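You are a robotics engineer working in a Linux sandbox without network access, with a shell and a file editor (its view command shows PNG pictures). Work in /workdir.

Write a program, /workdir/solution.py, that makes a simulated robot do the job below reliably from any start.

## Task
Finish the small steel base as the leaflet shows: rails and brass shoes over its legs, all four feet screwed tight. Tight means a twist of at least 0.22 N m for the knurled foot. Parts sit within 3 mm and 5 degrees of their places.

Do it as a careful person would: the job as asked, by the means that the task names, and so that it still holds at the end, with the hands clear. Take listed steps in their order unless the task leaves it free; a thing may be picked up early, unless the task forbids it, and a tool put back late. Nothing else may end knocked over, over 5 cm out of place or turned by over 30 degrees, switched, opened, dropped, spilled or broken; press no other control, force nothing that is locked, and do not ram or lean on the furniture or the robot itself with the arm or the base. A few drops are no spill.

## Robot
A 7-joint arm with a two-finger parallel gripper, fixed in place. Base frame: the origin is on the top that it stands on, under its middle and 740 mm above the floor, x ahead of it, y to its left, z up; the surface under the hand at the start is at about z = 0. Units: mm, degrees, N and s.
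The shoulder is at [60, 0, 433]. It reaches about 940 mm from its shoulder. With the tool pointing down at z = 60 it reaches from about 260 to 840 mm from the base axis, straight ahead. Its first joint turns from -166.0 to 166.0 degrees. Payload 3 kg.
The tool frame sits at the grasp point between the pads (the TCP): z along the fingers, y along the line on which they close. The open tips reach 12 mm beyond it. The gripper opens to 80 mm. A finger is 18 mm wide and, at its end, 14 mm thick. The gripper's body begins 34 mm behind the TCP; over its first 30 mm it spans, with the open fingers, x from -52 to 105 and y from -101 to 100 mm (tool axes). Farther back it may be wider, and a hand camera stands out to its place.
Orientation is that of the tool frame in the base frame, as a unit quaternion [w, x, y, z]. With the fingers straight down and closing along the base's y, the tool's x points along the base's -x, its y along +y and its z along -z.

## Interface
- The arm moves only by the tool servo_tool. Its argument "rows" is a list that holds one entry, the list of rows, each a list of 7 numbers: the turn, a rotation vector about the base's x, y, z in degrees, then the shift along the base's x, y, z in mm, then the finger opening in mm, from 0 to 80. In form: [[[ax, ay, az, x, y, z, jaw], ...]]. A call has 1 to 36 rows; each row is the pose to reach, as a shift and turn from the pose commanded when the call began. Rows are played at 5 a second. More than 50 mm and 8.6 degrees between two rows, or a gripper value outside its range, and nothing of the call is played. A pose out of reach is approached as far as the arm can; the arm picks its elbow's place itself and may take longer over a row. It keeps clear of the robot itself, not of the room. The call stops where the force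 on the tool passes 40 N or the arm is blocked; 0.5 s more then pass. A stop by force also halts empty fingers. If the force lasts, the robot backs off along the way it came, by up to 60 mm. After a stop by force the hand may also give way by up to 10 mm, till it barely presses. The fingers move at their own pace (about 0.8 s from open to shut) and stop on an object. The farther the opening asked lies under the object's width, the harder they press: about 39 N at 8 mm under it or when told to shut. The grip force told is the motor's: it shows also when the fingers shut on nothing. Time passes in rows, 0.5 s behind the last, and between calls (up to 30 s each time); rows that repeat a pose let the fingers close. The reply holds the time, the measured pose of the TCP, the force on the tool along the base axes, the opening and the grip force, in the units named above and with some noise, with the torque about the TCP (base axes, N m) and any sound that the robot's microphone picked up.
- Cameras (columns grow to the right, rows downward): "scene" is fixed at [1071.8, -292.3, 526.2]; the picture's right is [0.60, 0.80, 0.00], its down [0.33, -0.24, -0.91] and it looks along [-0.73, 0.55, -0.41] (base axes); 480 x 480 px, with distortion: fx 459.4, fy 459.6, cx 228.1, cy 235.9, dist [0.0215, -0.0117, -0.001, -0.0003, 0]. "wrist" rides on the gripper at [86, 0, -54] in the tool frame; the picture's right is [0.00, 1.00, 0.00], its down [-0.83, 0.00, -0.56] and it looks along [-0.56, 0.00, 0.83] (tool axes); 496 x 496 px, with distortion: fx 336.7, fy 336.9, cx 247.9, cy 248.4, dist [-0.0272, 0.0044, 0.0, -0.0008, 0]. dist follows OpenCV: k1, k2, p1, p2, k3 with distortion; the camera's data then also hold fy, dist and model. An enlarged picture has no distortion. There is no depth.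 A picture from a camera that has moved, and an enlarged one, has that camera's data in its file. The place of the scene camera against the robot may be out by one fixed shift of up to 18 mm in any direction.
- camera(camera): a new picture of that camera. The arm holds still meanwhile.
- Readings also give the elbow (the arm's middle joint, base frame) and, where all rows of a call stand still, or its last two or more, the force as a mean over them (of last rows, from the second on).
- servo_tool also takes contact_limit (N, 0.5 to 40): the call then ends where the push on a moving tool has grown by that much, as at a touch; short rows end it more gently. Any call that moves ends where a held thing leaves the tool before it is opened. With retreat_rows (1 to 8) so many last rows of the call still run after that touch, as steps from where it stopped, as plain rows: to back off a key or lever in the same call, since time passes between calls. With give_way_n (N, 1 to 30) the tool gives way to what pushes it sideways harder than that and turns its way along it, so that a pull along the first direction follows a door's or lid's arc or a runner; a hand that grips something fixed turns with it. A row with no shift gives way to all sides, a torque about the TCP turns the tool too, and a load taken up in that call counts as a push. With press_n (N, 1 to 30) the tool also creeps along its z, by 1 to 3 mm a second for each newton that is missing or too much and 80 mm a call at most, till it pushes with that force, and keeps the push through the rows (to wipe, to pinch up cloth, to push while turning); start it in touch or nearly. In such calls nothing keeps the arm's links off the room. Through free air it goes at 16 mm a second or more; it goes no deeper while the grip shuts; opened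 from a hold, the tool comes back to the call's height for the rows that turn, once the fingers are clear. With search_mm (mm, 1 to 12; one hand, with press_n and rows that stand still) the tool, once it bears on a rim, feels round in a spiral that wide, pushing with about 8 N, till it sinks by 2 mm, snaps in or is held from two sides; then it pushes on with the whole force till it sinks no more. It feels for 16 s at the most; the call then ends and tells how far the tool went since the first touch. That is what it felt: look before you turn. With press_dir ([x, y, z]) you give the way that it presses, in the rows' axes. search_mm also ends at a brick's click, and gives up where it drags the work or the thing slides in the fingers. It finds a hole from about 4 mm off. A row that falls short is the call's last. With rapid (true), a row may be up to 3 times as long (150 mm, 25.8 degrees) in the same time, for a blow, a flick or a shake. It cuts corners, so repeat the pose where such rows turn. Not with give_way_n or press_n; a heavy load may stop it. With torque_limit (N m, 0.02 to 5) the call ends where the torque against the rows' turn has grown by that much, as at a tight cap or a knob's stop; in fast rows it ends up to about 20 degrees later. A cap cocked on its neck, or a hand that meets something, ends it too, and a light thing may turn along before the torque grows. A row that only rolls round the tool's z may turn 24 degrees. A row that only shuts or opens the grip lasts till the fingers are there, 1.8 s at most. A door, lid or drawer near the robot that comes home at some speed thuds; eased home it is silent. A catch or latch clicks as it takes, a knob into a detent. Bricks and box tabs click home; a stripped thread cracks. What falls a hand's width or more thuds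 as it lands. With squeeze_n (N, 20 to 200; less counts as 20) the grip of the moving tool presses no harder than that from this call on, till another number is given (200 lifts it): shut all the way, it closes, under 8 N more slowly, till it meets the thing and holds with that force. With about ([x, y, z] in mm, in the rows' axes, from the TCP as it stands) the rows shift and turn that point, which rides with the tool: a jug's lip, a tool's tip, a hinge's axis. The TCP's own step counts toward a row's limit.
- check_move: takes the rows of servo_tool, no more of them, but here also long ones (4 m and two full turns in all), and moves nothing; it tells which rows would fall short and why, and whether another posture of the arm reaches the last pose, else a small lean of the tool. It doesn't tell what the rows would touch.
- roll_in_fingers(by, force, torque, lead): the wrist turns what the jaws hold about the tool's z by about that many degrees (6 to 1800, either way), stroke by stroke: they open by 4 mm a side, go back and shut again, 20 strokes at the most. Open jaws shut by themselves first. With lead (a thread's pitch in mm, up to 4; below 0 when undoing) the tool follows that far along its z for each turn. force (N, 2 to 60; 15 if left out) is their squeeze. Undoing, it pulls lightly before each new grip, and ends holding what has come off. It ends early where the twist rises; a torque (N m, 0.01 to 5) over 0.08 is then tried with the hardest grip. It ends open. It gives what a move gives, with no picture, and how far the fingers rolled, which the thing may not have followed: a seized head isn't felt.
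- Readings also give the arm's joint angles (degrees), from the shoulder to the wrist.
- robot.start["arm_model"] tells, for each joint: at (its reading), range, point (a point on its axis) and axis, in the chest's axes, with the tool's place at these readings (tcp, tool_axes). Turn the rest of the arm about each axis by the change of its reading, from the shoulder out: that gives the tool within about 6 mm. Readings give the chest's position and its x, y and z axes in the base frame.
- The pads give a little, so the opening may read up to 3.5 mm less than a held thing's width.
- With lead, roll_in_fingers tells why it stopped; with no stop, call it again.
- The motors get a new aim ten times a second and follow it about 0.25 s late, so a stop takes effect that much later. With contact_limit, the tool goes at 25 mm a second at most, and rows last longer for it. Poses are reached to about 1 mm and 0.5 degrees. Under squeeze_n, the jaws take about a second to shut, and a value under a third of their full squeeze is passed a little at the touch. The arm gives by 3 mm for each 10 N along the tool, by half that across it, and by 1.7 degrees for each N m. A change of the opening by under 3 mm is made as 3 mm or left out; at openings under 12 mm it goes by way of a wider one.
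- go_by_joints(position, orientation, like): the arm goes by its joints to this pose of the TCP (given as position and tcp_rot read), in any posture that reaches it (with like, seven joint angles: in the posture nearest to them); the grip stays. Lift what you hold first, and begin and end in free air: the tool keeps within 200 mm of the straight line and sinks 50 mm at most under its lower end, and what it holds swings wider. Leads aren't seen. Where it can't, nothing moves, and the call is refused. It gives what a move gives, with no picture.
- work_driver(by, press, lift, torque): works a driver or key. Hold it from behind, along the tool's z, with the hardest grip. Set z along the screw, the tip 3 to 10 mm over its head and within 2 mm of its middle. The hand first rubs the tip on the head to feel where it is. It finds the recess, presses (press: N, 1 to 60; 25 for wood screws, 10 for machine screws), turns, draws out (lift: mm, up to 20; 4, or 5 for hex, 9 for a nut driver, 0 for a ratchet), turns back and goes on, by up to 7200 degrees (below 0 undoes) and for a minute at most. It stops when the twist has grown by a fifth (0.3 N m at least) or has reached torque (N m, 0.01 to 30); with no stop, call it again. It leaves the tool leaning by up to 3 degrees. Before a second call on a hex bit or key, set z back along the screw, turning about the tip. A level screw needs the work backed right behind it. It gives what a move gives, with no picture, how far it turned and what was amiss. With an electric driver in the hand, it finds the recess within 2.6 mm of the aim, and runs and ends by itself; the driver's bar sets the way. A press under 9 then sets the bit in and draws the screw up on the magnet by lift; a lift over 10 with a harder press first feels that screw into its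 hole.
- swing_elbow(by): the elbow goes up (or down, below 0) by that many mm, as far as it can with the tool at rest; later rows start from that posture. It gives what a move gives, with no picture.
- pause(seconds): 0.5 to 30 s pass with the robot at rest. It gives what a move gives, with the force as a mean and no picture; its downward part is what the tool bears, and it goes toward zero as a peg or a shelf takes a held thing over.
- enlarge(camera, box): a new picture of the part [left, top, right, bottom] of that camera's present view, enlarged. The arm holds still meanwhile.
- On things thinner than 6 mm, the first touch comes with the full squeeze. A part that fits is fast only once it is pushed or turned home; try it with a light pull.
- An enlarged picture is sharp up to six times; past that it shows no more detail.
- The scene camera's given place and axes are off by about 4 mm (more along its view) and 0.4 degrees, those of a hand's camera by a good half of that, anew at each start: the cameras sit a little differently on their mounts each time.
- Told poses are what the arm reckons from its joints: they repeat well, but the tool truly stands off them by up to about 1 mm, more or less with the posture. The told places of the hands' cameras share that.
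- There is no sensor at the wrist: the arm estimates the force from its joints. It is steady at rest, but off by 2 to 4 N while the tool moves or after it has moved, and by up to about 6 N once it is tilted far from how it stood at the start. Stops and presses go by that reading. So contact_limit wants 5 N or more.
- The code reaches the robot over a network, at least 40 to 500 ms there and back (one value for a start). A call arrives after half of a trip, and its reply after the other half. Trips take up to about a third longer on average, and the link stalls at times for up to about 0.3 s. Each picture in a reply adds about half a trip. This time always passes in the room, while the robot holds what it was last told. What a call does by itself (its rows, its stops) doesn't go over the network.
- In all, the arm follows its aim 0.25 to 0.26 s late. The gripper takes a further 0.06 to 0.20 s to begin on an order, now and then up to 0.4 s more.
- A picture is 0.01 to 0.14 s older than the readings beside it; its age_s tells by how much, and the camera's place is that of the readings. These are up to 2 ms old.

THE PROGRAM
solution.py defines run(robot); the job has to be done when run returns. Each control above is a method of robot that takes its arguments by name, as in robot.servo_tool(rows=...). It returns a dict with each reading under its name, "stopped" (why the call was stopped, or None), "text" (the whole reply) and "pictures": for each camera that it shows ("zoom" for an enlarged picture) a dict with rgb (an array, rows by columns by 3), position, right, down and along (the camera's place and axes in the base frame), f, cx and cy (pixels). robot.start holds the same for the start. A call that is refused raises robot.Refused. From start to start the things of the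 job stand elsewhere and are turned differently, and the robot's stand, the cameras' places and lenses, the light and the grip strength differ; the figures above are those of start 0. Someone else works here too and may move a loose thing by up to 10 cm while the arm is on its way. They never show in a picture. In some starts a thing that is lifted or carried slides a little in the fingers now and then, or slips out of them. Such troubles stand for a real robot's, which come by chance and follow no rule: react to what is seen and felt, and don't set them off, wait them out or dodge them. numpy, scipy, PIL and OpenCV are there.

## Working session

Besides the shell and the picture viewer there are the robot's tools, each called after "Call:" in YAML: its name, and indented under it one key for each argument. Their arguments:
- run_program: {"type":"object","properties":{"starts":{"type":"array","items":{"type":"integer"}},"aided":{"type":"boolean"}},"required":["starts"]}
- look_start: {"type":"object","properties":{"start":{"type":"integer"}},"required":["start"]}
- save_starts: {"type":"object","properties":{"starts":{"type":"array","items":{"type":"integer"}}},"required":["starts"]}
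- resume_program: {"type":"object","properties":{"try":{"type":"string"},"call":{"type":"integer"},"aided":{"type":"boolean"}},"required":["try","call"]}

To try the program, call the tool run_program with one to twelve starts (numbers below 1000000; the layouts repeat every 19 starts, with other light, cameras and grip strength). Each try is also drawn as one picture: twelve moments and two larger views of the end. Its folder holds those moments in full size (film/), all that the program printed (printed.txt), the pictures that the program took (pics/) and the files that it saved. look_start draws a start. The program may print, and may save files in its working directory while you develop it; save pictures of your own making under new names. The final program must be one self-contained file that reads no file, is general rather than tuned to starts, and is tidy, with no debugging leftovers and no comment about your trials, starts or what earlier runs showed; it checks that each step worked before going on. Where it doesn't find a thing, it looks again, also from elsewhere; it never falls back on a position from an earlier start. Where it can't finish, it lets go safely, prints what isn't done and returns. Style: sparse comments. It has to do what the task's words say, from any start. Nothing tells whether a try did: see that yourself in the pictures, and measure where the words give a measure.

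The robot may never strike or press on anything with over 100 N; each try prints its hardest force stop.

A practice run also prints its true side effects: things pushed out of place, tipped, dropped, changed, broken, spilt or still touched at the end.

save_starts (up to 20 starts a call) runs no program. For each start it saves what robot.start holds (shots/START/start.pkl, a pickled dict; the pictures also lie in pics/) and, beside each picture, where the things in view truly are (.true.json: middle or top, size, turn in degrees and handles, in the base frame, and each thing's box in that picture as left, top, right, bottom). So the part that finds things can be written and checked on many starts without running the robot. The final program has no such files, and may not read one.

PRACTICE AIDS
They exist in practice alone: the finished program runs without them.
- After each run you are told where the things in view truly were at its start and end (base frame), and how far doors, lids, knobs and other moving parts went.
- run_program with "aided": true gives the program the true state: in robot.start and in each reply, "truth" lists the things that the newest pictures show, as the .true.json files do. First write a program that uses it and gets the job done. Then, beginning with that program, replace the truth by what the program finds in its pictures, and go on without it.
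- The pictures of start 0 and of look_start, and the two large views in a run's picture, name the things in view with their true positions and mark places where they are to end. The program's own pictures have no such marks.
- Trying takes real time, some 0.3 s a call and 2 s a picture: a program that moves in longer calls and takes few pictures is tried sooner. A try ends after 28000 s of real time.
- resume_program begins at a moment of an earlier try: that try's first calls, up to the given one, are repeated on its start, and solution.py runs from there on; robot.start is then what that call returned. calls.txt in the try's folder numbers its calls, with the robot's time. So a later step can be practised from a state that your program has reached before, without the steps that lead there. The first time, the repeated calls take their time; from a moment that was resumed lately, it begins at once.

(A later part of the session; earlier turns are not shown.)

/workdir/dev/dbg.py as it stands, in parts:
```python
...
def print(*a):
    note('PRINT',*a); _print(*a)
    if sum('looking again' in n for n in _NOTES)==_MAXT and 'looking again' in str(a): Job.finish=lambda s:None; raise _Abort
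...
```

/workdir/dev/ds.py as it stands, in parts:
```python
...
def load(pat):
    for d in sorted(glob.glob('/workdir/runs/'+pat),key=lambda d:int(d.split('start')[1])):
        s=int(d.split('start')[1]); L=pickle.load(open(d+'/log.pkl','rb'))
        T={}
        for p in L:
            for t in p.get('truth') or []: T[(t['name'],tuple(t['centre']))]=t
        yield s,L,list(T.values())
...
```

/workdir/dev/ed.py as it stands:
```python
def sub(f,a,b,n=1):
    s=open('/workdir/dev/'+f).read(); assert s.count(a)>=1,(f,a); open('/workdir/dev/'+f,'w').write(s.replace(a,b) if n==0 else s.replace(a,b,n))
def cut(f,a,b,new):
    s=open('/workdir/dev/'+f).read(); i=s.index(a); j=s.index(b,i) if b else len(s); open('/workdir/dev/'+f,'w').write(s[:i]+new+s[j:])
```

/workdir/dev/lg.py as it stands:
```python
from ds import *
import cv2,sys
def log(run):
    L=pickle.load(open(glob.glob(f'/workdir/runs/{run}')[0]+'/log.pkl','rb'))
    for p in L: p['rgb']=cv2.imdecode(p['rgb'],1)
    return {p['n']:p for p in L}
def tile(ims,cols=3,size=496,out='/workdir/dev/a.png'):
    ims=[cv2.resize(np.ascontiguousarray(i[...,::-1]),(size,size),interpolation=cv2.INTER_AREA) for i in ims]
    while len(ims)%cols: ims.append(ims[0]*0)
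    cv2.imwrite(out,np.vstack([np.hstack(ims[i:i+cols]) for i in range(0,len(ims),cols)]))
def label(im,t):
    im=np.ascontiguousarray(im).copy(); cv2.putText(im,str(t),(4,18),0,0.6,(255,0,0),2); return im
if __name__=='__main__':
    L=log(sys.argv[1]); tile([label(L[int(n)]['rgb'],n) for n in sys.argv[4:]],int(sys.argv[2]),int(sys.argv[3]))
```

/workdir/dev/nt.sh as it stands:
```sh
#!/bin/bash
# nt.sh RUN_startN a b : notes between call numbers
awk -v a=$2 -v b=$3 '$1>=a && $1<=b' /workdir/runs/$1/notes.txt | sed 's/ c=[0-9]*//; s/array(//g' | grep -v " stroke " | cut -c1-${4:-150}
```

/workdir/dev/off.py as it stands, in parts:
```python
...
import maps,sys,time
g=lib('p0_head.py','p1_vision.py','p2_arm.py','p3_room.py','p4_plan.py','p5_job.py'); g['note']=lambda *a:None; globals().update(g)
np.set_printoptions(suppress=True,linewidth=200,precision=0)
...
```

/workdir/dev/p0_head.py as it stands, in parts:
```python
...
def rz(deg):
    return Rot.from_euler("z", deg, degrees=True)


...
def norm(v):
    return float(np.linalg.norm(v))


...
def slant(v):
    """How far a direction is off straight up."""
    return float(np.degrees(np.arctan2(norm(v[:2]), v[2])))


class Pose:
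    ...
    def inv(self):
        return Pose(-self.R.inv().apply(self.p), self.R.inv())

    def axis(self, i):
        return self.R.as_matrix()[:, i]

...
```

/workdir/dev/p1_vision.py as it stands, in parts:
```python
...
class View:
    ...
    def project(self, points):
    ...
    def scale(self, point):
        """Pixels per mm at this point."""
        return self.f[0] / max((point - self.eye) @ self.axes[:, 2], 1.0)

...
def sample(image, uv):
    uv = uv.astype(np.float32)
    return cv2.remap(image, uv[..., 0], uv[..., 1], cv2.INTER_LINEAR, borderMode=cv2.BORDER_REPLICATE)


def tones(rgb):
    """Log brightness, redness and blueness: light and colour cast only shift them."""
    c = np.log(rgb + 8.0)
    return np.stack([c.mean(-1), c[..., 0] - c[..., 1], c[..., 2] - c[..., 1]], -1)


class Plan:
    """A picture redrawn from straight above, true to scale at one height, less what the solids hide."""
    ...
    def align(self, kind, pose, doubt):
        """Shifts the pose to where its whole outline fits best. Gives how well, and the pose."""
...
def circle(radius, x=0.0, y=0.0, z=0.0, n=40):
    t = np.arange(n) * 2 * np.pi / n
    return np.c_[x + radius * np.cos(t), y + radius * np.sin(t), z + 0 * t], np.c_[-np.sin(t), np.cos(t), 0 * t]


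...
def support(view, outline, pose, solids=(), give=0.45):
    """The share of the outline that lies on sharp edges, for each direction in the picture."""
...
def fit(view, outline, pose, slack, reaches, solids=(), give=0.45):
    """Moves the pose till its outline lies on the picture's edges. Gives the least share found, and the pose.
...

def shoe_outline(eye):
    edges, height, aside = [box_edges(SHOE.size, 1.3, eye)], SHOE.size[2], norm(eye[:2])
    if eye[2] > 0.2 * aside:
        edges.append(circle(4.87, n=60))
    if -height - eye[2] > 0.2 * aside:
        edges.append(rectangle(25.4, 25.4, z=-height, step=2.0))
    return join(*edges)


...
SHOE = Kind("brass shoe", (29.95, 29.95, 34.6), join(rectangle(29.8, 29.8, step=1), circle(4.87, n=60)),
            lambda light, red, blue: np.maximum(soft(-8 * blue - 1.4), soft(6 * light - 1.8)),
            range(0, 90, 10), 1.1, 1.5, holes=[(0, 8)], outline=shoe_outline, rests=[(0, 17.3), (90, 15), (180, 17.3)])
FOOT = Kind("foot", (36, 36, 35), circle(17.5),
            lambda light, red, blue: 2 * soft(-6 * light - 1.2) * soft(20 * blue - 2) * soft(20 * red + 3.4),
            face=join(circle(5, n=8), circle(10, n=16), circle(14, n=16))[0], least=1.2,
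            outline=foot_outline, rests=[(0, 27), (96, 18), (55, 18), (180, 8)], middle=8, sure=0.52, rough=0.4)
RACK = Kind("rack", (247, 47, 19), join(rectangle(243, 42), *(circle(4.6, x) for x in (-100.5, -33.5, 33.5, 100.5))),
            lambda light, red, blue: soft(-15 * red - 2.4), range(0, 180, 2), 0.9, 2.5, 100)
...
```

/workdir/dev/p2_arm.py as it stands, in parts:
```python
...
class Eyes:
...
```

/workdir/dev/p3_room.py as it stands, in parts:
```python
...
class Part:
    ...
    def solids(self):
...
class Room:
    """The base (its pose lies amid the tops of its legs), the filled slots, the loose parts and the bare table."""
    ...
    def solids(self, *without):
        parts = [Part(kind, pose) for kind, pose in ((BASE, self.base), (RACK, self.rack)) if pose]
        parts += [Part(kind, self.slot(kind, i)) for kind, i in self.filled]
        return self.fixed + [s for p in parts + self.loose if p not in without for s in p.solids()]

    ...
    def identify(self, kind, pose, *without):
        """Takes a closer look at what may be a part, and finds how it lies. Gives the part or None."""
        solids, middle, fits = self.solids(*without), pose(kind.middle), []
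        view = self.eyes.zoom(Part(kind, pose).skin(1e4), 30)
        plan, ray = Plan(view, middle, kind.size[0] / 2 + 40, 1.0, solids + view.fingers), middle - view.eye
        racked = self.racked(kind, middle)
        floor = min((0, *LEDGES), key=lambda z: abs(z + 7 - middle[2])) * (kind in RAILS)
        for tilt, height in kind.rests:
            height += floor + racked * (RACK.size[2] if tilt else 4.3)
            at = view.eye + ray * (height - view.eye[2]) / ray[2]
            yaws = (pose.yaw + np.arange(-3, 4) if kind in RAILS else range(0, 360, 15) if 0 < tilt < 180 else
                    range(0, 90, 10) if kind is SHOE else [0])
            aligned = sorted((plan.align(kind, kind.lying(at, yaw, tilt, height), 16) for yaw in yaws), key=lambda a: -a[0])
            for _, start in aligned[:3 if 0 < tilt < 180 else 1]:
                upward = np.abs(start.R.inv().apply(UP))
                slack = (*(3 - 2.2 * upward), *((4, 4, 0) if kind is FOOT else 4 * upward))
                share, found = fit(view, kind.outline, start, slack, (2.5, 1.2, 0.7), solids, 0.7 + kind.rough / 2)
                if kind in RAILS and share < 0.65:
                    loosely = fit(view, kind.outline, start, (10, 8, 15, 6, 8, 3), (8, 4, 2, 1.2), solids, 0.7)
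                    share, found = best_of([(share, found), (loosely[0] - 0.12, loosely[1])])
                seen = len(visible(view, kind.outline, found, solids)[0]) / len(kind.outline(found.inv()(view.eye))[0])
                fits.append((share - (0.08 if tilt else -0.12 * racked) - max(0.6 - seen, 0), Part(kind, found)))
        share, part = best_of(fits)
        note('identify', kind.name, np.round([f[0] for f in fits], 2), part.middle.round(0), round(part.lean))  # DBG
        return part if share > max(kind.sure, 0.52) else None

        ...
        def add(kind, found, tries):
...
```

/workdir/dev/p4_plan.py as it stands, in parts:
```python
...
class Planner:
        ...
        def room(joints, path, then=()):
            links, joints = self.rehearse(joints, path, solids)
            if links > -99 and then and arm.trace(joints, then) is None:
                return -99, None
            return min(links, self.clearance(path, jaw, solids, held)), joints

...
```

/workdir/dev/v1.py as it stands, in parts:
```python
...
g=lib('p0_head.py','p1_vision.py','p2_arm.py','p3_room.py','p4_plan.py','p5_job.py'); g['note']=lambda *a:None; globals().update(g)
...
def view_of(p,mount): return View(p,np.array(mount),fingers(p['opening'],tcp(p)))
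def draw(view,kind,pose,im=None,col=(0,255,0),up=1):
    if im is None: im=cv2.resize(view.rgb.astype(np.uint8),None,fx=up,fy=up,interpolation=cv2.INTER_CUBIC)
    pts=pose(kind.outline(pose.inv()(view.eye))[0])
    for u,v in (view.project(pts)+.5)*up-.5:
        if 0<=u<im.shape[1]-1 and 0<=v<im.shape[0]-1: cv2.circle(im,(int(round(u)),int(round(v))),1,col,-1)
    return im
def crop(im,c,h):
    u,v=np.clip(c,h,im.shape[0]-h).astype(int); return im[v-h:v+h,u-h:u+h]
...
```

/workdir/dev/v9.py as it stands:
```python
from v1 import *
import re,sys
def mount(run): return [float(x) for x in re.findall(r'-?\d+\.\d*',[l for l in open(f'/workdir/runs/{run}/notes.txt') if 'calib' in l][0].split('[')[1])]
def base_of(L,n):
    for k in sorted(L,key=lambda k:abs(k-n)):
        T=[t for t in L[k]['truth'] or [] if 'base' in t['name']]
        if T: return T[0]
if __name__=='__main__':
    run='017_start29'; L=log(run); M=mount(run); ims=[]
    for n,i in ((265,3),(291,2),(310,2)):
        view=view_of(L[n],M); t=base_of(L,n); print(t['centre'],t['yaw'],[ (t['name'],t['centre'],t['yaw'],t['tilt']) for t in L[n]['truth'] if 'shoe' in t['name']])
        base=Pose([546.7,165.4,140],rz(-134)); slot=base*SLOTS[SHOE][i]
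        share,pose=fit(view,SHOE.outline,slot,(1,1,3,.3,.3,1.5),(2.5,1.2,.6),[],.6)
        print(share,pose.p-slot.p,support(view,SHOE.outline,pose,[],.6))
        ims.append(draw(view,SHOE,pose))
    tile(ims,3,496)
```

```bash
cd /workdir/dev; cat mcw.py | head -40; cat > t.py <<'E'
from v9 import *
L=log('024_start103'); 
print([t for t in L[552]['truth'] if 'foot' in t['name'] and t['centre'][2]<50] if 552 in L else sorted(L)[-20:])
L2=log('024_start98'); print([t for t in L2[526]['truth'] if 'foot' in t['name'] and t['centre'][2]<50])
L3=log('024_start101')
ks=[k for k in L if 348<k<356]; print(ks,[L[k]['tag'] for k in ks])
tile([label(L[552]['rgb'],552),label(L[ks[0]]['rgb'],ks[0]),label(L2[526]['rgb'],526),label(L3[99]['rgb'],99)],2,496)
E
python3 t.py; ./nt.sh 024_start103 348 358
```

```text
# why do these cases fail
from off import *
import re,collections
for l in sys.stdin:
    w=l.split(); s=int(w[0]); K=SHOE if w[1]=='shoe' else FOOT; rest=[r for r in K.rests if r[0]==int(w[2])][0]
    xy=[float(x) for x in re.findall(r'-?\d+\.',l.split('xy')[1].split(']')[0])]; yaw=float(l.split('yaw')[1].split()[0])
    job=world(s); room=job.room; pl=job.planner
    room.filled={(k,i) for k in (LONG,SHORT,SHOE)[:2+(K is FOOT)] for i in range(len(SLOTS[k]))}
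    p=Part(K,K.lying(xy,yaw,*rest)); room.loose=[p]; solids=room.solids(p); C=collections.Counter(); best=-99
    for cost,pose,width,fits in pl.holds(p):
        c=pl.clearance([pose],K.size[1],solids); best=max(best,c)
        if c<4: C['clear']+=1; continue
        if pl.clearance([pose],width+5,solids,own=p.solids())<4.5: C['jaw']+=1; continue
        if min(map(job.arm.spare,pl.approach(pose)))<=0: C['spare']+=1; continue
        if pl.clearance(pl.approach(pose),width+5,solids,own=p.solids())<4.5: C['way']+=1; continue
        f=pl.descend(pl.approach(pose),width+5,solids,p.solids())
        if not f: C['descend']+=1; continue
        if not pl.lifts(p,pose,f[1],width,solids): C['lifts']+=1; continue
        C['ok']+=1
        if C['ok']<3: C['berth']+=bool(pl.berth(p,p.pose.inv()*pose,p.rest))
    print(' '.join(w[:3]),l[l.index('q'):l.index('xy')],l[l.index('base'):].split('stand')[0],f'best {best:.0f}',dict(C),flush=True)
[{'name': 'knurled foot', 'centre': [273.0, 86.0, 21.0], 'size': [36.0, 36.0, 35.0], 'yaw': -68.0, 'tilt': 6, 'foot_top_z': [1.0, 41.0]}]
[{'name': 'knurled foot', 'centre': [603.0, 182.0, 21.0], 'size': [36.0, 36.0, 35.0], 'yaw': 177.0, 'tilt': 5, 'foot_top_z': [2.0, 40.0]}]
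[352, 354] ['zoom', 'zoom']
348 t=857 identify foot [0.89 0.29 0.24 0.25 0.76 0.73 0.9  0.44] [269.  86.  17.] 44
352 t=872 spot ring 0.8 [-0.7 -1.2  0. ] None
354 t=874 spot ring 0.85 [ 0.5 -0.2  0. ] None
356 t=878 spot ring 0.79 [-0.  -0.5  0. ] None
356 t=878 SLOT 0 180 [[-0.6, -1.2,  0.9]), [-0.6, -1.6,  0.9])]
356 t=878 PICK short maple rail [ 461. -200.    6.] 0 grip [12. -0.  1.] tilt 10 jaw 58 lifts 2
```

View /workdir/dev/a.png

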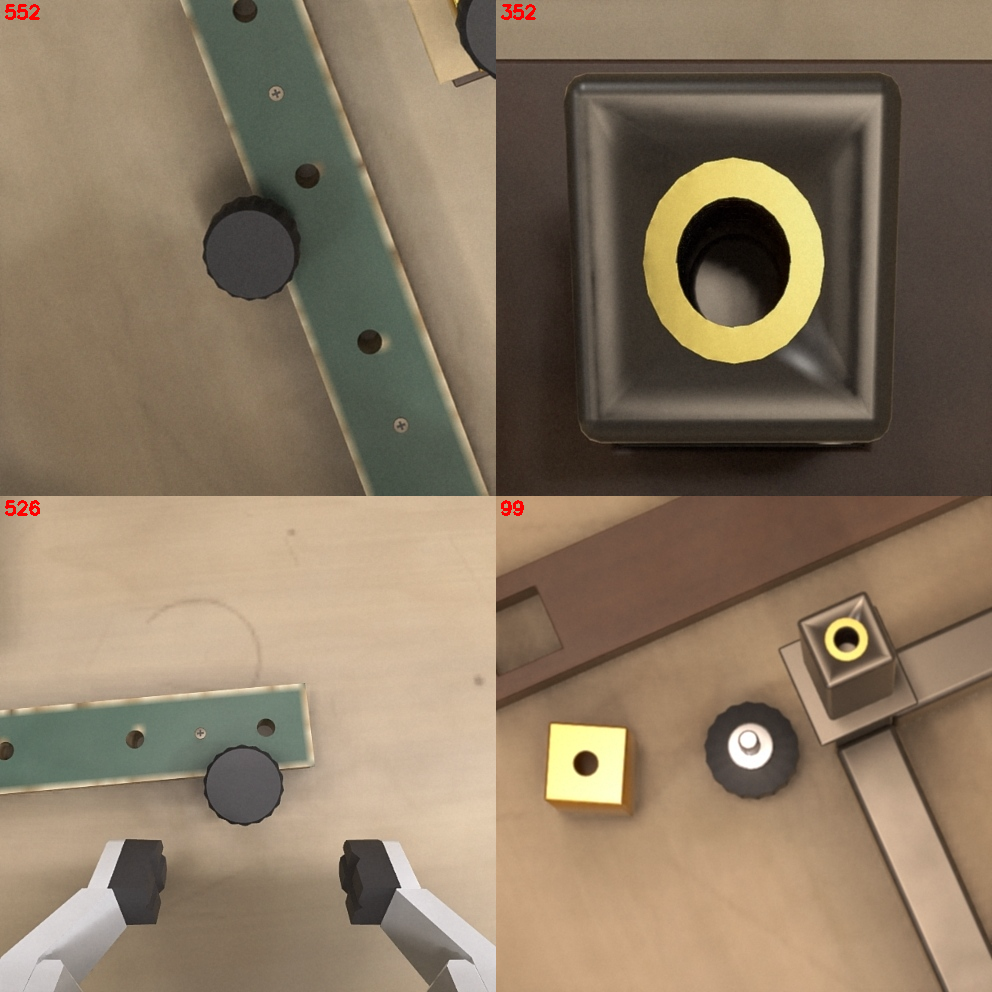

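```bash
cd /workdir/dev
cat > mkset.py <<'E'
# collects identify zooms of feet and shoes with their truth
from v9 import *
out=[]
for d in sorted(glob.glob('/workdir/runs/02[1-9]_start*')):
    r=d.split('/')[-1]
    try: M=mount(r); L=log(r)
    except Exception: continue
    seen=set(); s=int(r.split('start')[1]); b=BASES[s%19]
    for l in open(d+'/notes.txt'):
        m=re.search(r'identify (foot|brass shoe) \[.*?\] \[(.*?)\] (\d+)',l)
        if not m: continue
        n=int(l.split()[0]); p=L.get(n); mid=np.array(m.group(2).split(),float)
        if not p or not p['truth']: continue
        T=[t for t in p['truth'] if m.group(1)[-4:] in t['name'] and norm(np.array(t['centre'][:2])-mid[:2])<25 and t['centre'][2]<40]
        t=T[0] if T else None
        key=(m.group(1),*(np.round(np.array(t['centre'][:2])/5) if t else np.round(mid[:2]/20)),*np.round(np.array(p['position'])/60))
        if key in seen: continue
        seen.add(key)
        plain=t and t['tilt']<4 and t['centre'][2]<19 and int(m.group(3))<15
        if plain and np.random.rand()>0.15: continue
        out.append(dict(run=r,n=n,kind=m.group(1),mid=mid,truth=t,M=M,base=b,pic=dict(p,rgb=cv2.imencode('.jpg',p['rgb'],[1,98])[1],truth=None)))
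pickle.dump(out,open('idset.pkl','wb'))
import collections
print(collections.Counter((o['kind'],o['truth'] and round(o['truth']['tilt']/10)*10) for o in out))
E
timeout 550 python3 mkset.py
```

```text
Counter({('foot', 0): 44, ('brass shoe', 0): 23, ('brass shoe', 90): 21, ('foot', None): 18, ('foot', 100): 17, ('brass shoe', None): 8, ('foot', 60): 8, ('foot', 180): 4, ('foot', 10): 3})
```

```bash
cd /workdir/dev; cat > v20.py <<'E'
# identify benchmark
from v9 import *
import v1
S=pickle.load(open('idset.pkl','rb')); want=sys.argv[1]; part_,parts_=int(sys.argv[2]),int(sys.argv[3])
class FE:
    def zoom(s,*a): return s.view
    tint=Eyes.tint
for o in [o for o in S if want in o['kind']][part_::parts_]:
    K=FOOT if want=='foot' else SHOE; p=dict(o['pic'],rgb=cv2.imdecode(o['pic']['rgb'],1)); e=FE(); e.view=view_of(p,o['M']); room=Room(e); b=o['base']
    e.wood=np.median(tones(e.view.rgb).reshape(-1,3),axis=0)
    room.base=Pose([b[0],b[1],140],rz(b[2])); room.rack=room.base*Pose([213,-166,-121]); t=o['truth']
    got=[]; v1.g['note']=lambda *a:got.append(a)
    xy=np.array(t['centre'][:2] if t else o['mid'][:2])+[1.5,-1]
    part=room.identify(K,Pose([*xy,K.size[2]]))
    sc=got[0][2]; rests=[r[0] for r in K.rests for _ in range(3 if 0<r[0]<180 else 1)]
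    if not t: print(o['run'][2:],o['n'],'none',sc.max()); continue
    true=min(set(rests),key=lambda r:abs(r-t['tilt'])); right=max(s for s,r in zip(sc,rests) if r==true); wrong,wr=max((s,r) for s,r in zip(sc,rests) if r!=true)
    print(o['run'][2:],o['n'],'true',t['tilt'],f'z{t["centre"][2]:.0f} right {right:.2f} wrong {wrong:.2f}({wr}) margin {right-wrong:.2f}',part and round(part.lean),flush=True)
E
cat > b20.sh <<'E'
#!/bin/bash
cd /workdir/dev; export OMP_NUM_THREADS=1 OPENBLAS_NUM_THREADS=1; (python3 v20.py $1 0 2 > o1.txt &  python3 v20.py $1 1 2 > o2.txt; wait); cat o1.txt o2.txt > o.txt
python3 - <<'P'
import re,numpy as np,collections
G=collections.defaultdict(list)
for l in open('/workdir/dev/o.txt'):
    w=l.split()
    if w[2]=='none': G['none'].append((0,float(w[3]),l)); continue
    t=float(w[3]); G[('rack' if w[4]=='z22' else min((0,55,93,180),key=lambda r:abs(r-t)))].append((float(w[10]),float(w[6]),l))
for k,v in G.items(): print(k,len(v),'margins',np.round(np.percentile([a[0] for a in v],[0,10,50]),2),'scores',np.round(np.percentile([a[1] for a in v],[0,10,50,90,100]),2))
for k,v in G.items():
    for a in sorted(v)[:3]:
        if k!='none' and (a[0]<0.06 or a[1]<.58): print('  ',a[2].strip())
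P
E
chmod +x b20.sh; time ./b20.sh foot
```

```text
rack 16 margins [-0.14  0.    0.18] scores [0.33 0.62 0.72 1.02 1.08]
none 18 margins [0. 0. 0.] scores [0.02 0.06 0.26 0.44 0.51]
0 31 margins [-0.18 -0.07  0.08] scores [0.72 0.83 0.99 0.99 0.99]
180 4 margins [-0.08 -0.06 -0.02] scores [0.79 0.8  0.83 0.84 0.84]
93 17 margins [-0.04  0.01  0.23] scores [0.7  0.72 0.75 0.83 0.87]
55 8 margins [-0.08  0.06  0.29] scores [0.43 0.62 0.78 0.9  0.91]
   1_start39 62 true 0 z22 right 0.33 wrong 0.47(55) margin -0.14 None
   2_start58 59 true 0 z22 right 0.60 wrong 0.65(55) margin -0.05 56
   1_start41 58 true 5 z21 right 0.72 wrong 0.90(55) margin -0.18 51
   2_start60 51 true 5 z21 right 0.76 wrong 0.90(55) margin -0.14 50
   4_start98 54 true 5 z21 right 0.77 wrong 0.90(55) margin -0.13 52
   1_start45 54 true 180 z18 right 0.83 wrong 0.91(0) margin -0.08 9
   2_start64 53 true 180 z18 right 0.79 wrong 0.81(0) margin -0.02 9
   4_start101 99 true 180 z18 right 0.83 wrong 0.85(0) margin -0.02 7
   2_start64 747 true 96 z18 right 0.76 wrong 0.80(55) margin -0.04 58
   2_start74 713 true 96 z18 right 0.77 wrong 0.77(55) margin 0.00 95
   2_start64 728 true 96 z18 right 0.75 wrong 0.73(55) margin 0.02 95
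   2_start58 716 true 55 z13 right 0.43 wrong 0.51(0) margin -0.08 None
real	0m21.387s
user	0m41.729s
sys	0m0.387s
```

```bash
cd /workdir/dev; cat > t.py <<'E'
from v9 import *
S=[o for o in pickle.load(open('idset.pkl','rb')) if o['kind']=='foot' and o['truth']]
pick=[('1_start39',62),('2_start58',59),('1_start41',58),('1_start45',54),('2_start64',53),('2_start64',747),('2_start74',713),('2_start58',716)]
sel=[o for o in S if (o['run'][2:],o['n']) in pick]+[o for o in S if 50<o['truth']['tilt']<60][2:6]
ims=[]
for o in sel:
    p=dict(o['pic'],rgb=cv2.imdecode(o['pic']['rgb'],1)); v=view_of(p,o['M']); c=v.project(np.array(o['truth']['centre']))
    im=crop(p['rgb'],c,int(32*v.scale(np.array(o['truth']['centre'])))); im=(255*(im/255.)**.7).astype(np.uint8)
    ims.append(label(cv2.resize(im,(300,300),interpolation=cv2.INTER_CUBIC),f"{o['run'][-2:]}:{o['n']} t{o['truth']['tilt']}"))
tile(ims,4,300)
E
python3 t.py
```

```text
(no output)
```

View /workdir/dev/a.png

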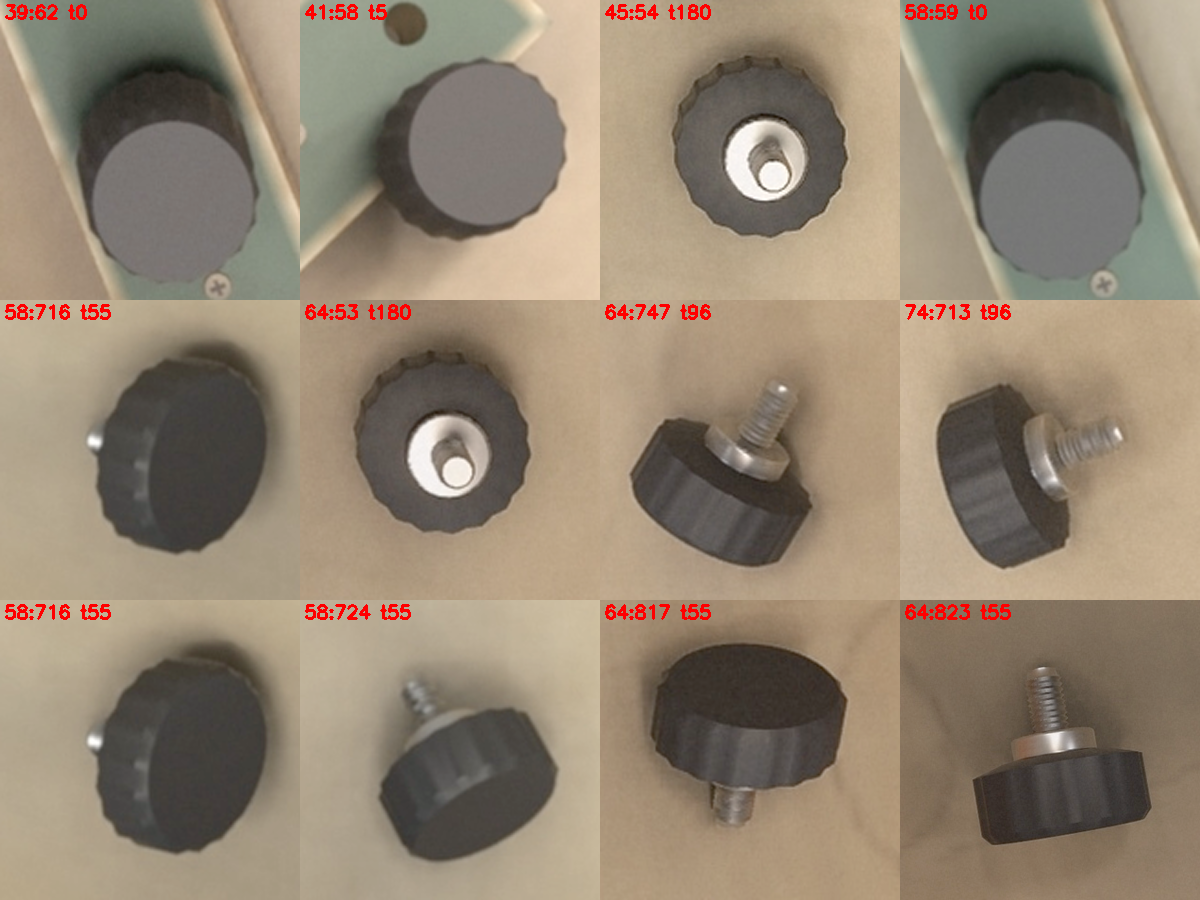

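```bash
cd /workdir/dev; cat > e.py <<'E'
from ed import *
sub('p1_vision.py','''def shoe_outline(eye):''','''def foot_doubt(view, pose):
    """A foot's outline also fits its mirror image. Gives how far its top, where in view, lacks a rim or shows steel."""
    eye, (points, tangents) = pose.inv()(view.eye), circle(16.5, n=80)
    near = points @ eye > 0.3 * 16.5 * norm(eye[:2])
    rim = support(view, lambda _: (points[near], tangents[near]), pose, give=0.9).mean()
    inner, outer = (tones(sample(view.rgb, view.project(pose(circle(r)[0]))[None]))[..., 0].mean() for r in (6, 12))
    return np.clip(5 * eye[2] / norm(eye), 0, 1) * (1 - rim + np.clip(2 * (inner - outer) - 0.4, 0, 1))


def shoe_outline(eye):''')
sub('p3_room.py','''                fits.append((share - (0.08 if tilt else -0.12 * racked) - max(0.6 - seen, 0), Part(kind, found)))''',
'''                share -= max(0.6 - seen, 0) + (0.08 if tilt else -0.15 * racked)
                if kind is FOOT:
                    share -= 0.2 * foot_doubt(view, found) + max(abs(slant(found.axis(2)) - tilt) - 4, 0) / 100
                fits.append((share, Part(kind, found)))''')
E
python3 e.py; ./b20.sh foot
```

```text
rack 16 margins [0.01 0.1  0.32] scores [0.21 0.53 0.74 1.04 1.11]
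none 18 margins [0. 0. 0.] scores [-0.1  -0.01  0.18  0.37  0.48]
0 31 margins [0.04 0.17 0.28] scores [0.72 0.81 0.98 0.98 0.98]
180 4 margins [0.12 0.14 0.2 ] scores [0.79 0.8  0.83 0.84 0.84]
93 17 margins [0.1  0.15 0.36] scores [0.7  0.71 0.75 0.83 0.87]
55 8 margins [-0.11  0.03  0.3 ] scores [0.29 0.52 0.72 0.85 0.89]
   1_start39 62 true 0 z22 right 0.21 wrong 0.20(55) margin 0.01 None
   2_start58 59 true 0 z22 right 0.41 wrong 0.40(55) margin 0.01 None
   1_start41 58 true 5 z21 right 0.72 wrong 0.68(55) margin 0.04 3
   2_start58 716 true 55 z13 right 0.29 wrong 0.40(180) margin -0.11 None
```

```bash
cd /workdir/dev; cat > t.py <<'E'
from v9 import *
S=[o for o in pickle.load(open('idset.pkl','rb')) if o['kind']=='foot' and o['truth']]
pick=[('1_start39',62),('2_start58',59),('2_start58',716)]
ims=[]
for o in [o for o in S if (o['run'][2:],o['n']) in pick]:
    p=dict(o['pic'],rgb=cv2.imdecode(o['pic']['rgb'],1)); v=view_of(p,o['M']); t=o['truth']; b=o['base']; base=Pose([b[0],b[1],140],rz(b[2])); rack=base*Pose([213,-166,-121]); solids=Part(RACK,rack).solids()
    print(t,o['mid'],v.eye)
    if t['tilt']==0:
        start=Pose([*t['centre'][:2],39.5])
        sh,f=fit(v,FOOT.outline,start,(3,3,.8,4,4,0),(2.5,1.2,.7),solids,.9); print(sh,f.p,support(v,FOOT.outline,f,solids,.9),foot_doubt(v,f))
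        mid=start(FOOT.middle); plan=Plan(v,mid,58,1.0,solids+v.fingers); print(plan.align(FOOT,start,16)[1].p)
        ims.append(crop(draw(v,FOOT,f,up=2),v.project(mid)*2,200))
tile(ims,2,400)
E
python3 t.py; grep -h -E "^(59|60|61|62) .*identify foot" ../runs/022_start58/notes.txt ../runs/021_start39/notes.txt
```

```text
{'name': 'knurled foot', 'centre': [255.0, -42.0, 22.0], 'size': [36.0, 36.0, 35.0], 'yaw': -135.0, 'tilt': 0, 'foot_top_z': [4.0, 39.0]} [258. -42.  31.] [660.81 258.14 780.73]
0.7837851322317755 [256.32 -43.32  39.51] [0.84 0.8  0.78 0.8  0.85 0.89 0.9  0.87] 0.029929383580735602
[260.  -41.   39.5]
{'name': 'knurled foot', 'centre': [255.0, -42.0, 22.0], 'size': [36.0, 36.0, 35.0], 'yaw': -135.0, 'tilt': 0, 'foot_top_z': [4.0, 39.0]} [258. -40.  31.] [661.39 256.39 778.96]
0.8273724813400284 [255.79 -40.79  39.32] [0.83 0.85 0.88 0.9  0.9  0.87 0.84 0.83] 0.029826133846321046
[258.  -40.   39.5]
{'name': 'knurled foot', 'centre': [214.0, 134.0, 13.0], 'size': [36.0, 36.0, 35.0], 'yaw': -60.0, 'tilt': 55, 'foot_top_z': [-17.0, 43.0]} [216. 121.  27.] [ 486.89 -165.48  779.27]
59 t=76 c=21 identify foot [ 0.41  0.2   0.16  0.03 -0.42] [258. -40.  31.] 5
60 t=76 c=21 identify foot [0.15 0.13 0.11 0.06 0.1 ] [1166.  313.   27.] 1
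61 t=76 c=21 identify foot [ 0.03 -0.06 -0.06 -0.03 -0.06] [791. 707.  27.] 0
62 t=76 c=22 identify foot [ 0.01 -0.06 -0.06 -0.07 -0.06] [1151.  348.   27.] 0
59 t=74 c=17 identify foot [0.99 0.31 0.25 0.38 0.51] [223. 120.  27.] 1
60 t=74 c=17 identify foot [0.93 0.39 0.36 0.31 0.47] [334.  85.  27.] 1
61 t=74 c=18 identify foot [0.99 0.38 0.36 0.33 0.5 ] [416. 119.  27.] 3
62 t=74 c=18 identify foot [ 0.24  0.2   0.18  0.02 -0.39] [258. -42.  31.] 4
```

```bash
cd /workdir/dev; cat v16.py; (timeout 280 python3 v16.py foot | tail -12)
```

```text
# in-hand benchmark for feet and shoes
from v9 import *
import os
if not os.path.exists('/tmp/held.pkl'):
    C=[]
    for d in sorted(glob.glob('/workdir/runs/021_*')):
        r=d.split('/')[-1]; N=open(d+'/notes.txt').read().split('\n')
        if not any('calib' in l for l in N): continue
        L=log(r); M=mount(r); k=None
        for j,l in enumerate(N):
            w=l.split()
            if len(w)>4 and w[3]=='PICK': k=w[4]
            if len(w)>4 and w[3]=='grip':
                p=L[int(w[0])]; T=[t for t in p['truth'] if k in t['name']]
                if T:
                    t=min(T,key=lambda t:norm(np.array(t['centre'])-p['tcp']))
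                    C.append((r[-2:],int(w[0]),k,p,M,t,w[5],N[j+1].split()[3]))
    pickle.dump(C,open('/tmp/held.pkl','wb'))
rng=np.random.default_rng(0)
want=sys.argv[1]; R=[]
for r,n,k,p,M,t,s0,nxt in pickle.load(open('/tmp/held.pkl','rb')):
    if k!=want or t['tilt']>20: continue
    K={'foot':FOOT,'brass':SHOE,'long':LONG,'short':SHORT}[k]; view=view_of(p,M); P=tcp(p)
    true=Pose(np.array(t['centre'])+UP*(K.size[2]/2-.4*(K is FOOT)),rz(t['yaw']))
    sh,q=fit_held(view,K,true+rng.normal(0,.7,3),P,())
    e=P.R.inv().apply(q([0,0,-K.size[2]/2])-t['centre']); tilt=np.degrees(np.arcsin(P.axis(0)[2]))
    R.append((round(tilt),sh,*e,slant(q.axis(2)),t['tilt']))
    if sh<.72 or norm(e)>2.5: print(r,n,nxt,s0,np.array(R[-1]))
R=np.array(R)
for a,b in ((-60,-12),(-12,12),(12,36),(36,60)):
    m=(R[:,0]>=a)&(R[:,0]<b)
    if m.any(): print(a,b,m.sum(),'share',R[m,1].min().round(2),R[m,1].mean().round(2),'err',R[m,2:5].mean(0),R[m,2:5].std(0),'lean',R[m,5].mean().round(1))
51 484 entered 0.6 [ 0.    0.65 -0.2   0.84  1.17  0.18  0.  ]
51 642 entered 0.62 [0.   0.61 0.27 0.52 1.15 0.2  0.  ]
52 348 entered 0.71 [ 0.    0.72 -1.17 -0.43  0.15  0.15  0.  ]
52 467 entered 0.67 [ 0.    0.7  -0.1  -1.    0.12  0.2   0.  ]
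52 594 PRINT 0.57 [-7.    0.6  -0.62 -0.4   0.09  0.45  0.  ]
52 632 entered 0.69 [ 0.    0.69 -0.85 -0.76  0.06  0.4   0.  ]
56 429 over 0.97 [ 0.    0.49  2.44  1.88 -0.67  6.1   0.  ]
56 695 over 0.86 [40.    0.93 -0.46 -1.09  2.36  0.72  3.  ]
-60 -12 5 share 0.52 0.85 err [ 0.44 -0.29  0.74] [0.66 0.45 0.7 ] lean 0.8
-12 12 94 share 0.49 0.88 err [-0.1  -0.27  0.76] [0.87 0.75 0.79] lean 0.6
12 36 3 share 0.82 0.91 err [-0.62 -0.18  0.99] [0.84 0.35 0.54] lean 1.3
36 60 7 share 0.93 0.97 err [-1.03 -0.58  1.32] [0.59 0.69 0.49] lean 1.4
```

```bash
cd /workdir; ls; ls dev; wc -l dev/p*.py
```

```text
__pycache__
dev
pics
runs
shots
solution.py
start0
a.png
b.png
b20.sh
bak17
bak21
bak22
bak23
dbg.py
ds.py
e.py
e1.py
e2.py
e3.py
e4.py
e5.py
e_lib.py
ed.py
full.sh
idset.pkl
ik.py
lg.py
m_scene0.png
m_scene12.png
m_wrist0.png
m_wrist12.png
maps.py
mc.py
mc1.txt
mc2.txt
mc3.txt
mcw.py
mk.sh
mkset.py
ml.py
mont.py
mv.py
nt.sh
o.txt
o1.txt
o2.txt
off.py
old_p1.py
old_p2.py
old_p3.py
p0_head.py
p1_vision.py
p2_arm.py
p3_room.py
p4_plan.py
p5_job.py
r1.py
r2.py
sheet.py
sk.py
sl.py
sm.sh
sp.py
st.py
stress.py
stress.sh
t.py
tw.py
v0.py
v1.py
v10.py
v11.py
v12.py
v13.py
v14.py
v15.py
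v16.py
v17.py
v18.py
v19.py
v2.py
v20.py
v3.py
v4.py
v5.py
v6.py
v7.py
v8.py
v9.py
why.py
x0.py
x1.py
x2.py
x3.py
   120 dev/p0_head.py
   401 dev/p1_vision.py
   324 dev/p2_arm.py
   216 dev/p3_room.py
   343 dev/p4_plan.py
   515 dev/p5_job.py
  1919 total
```

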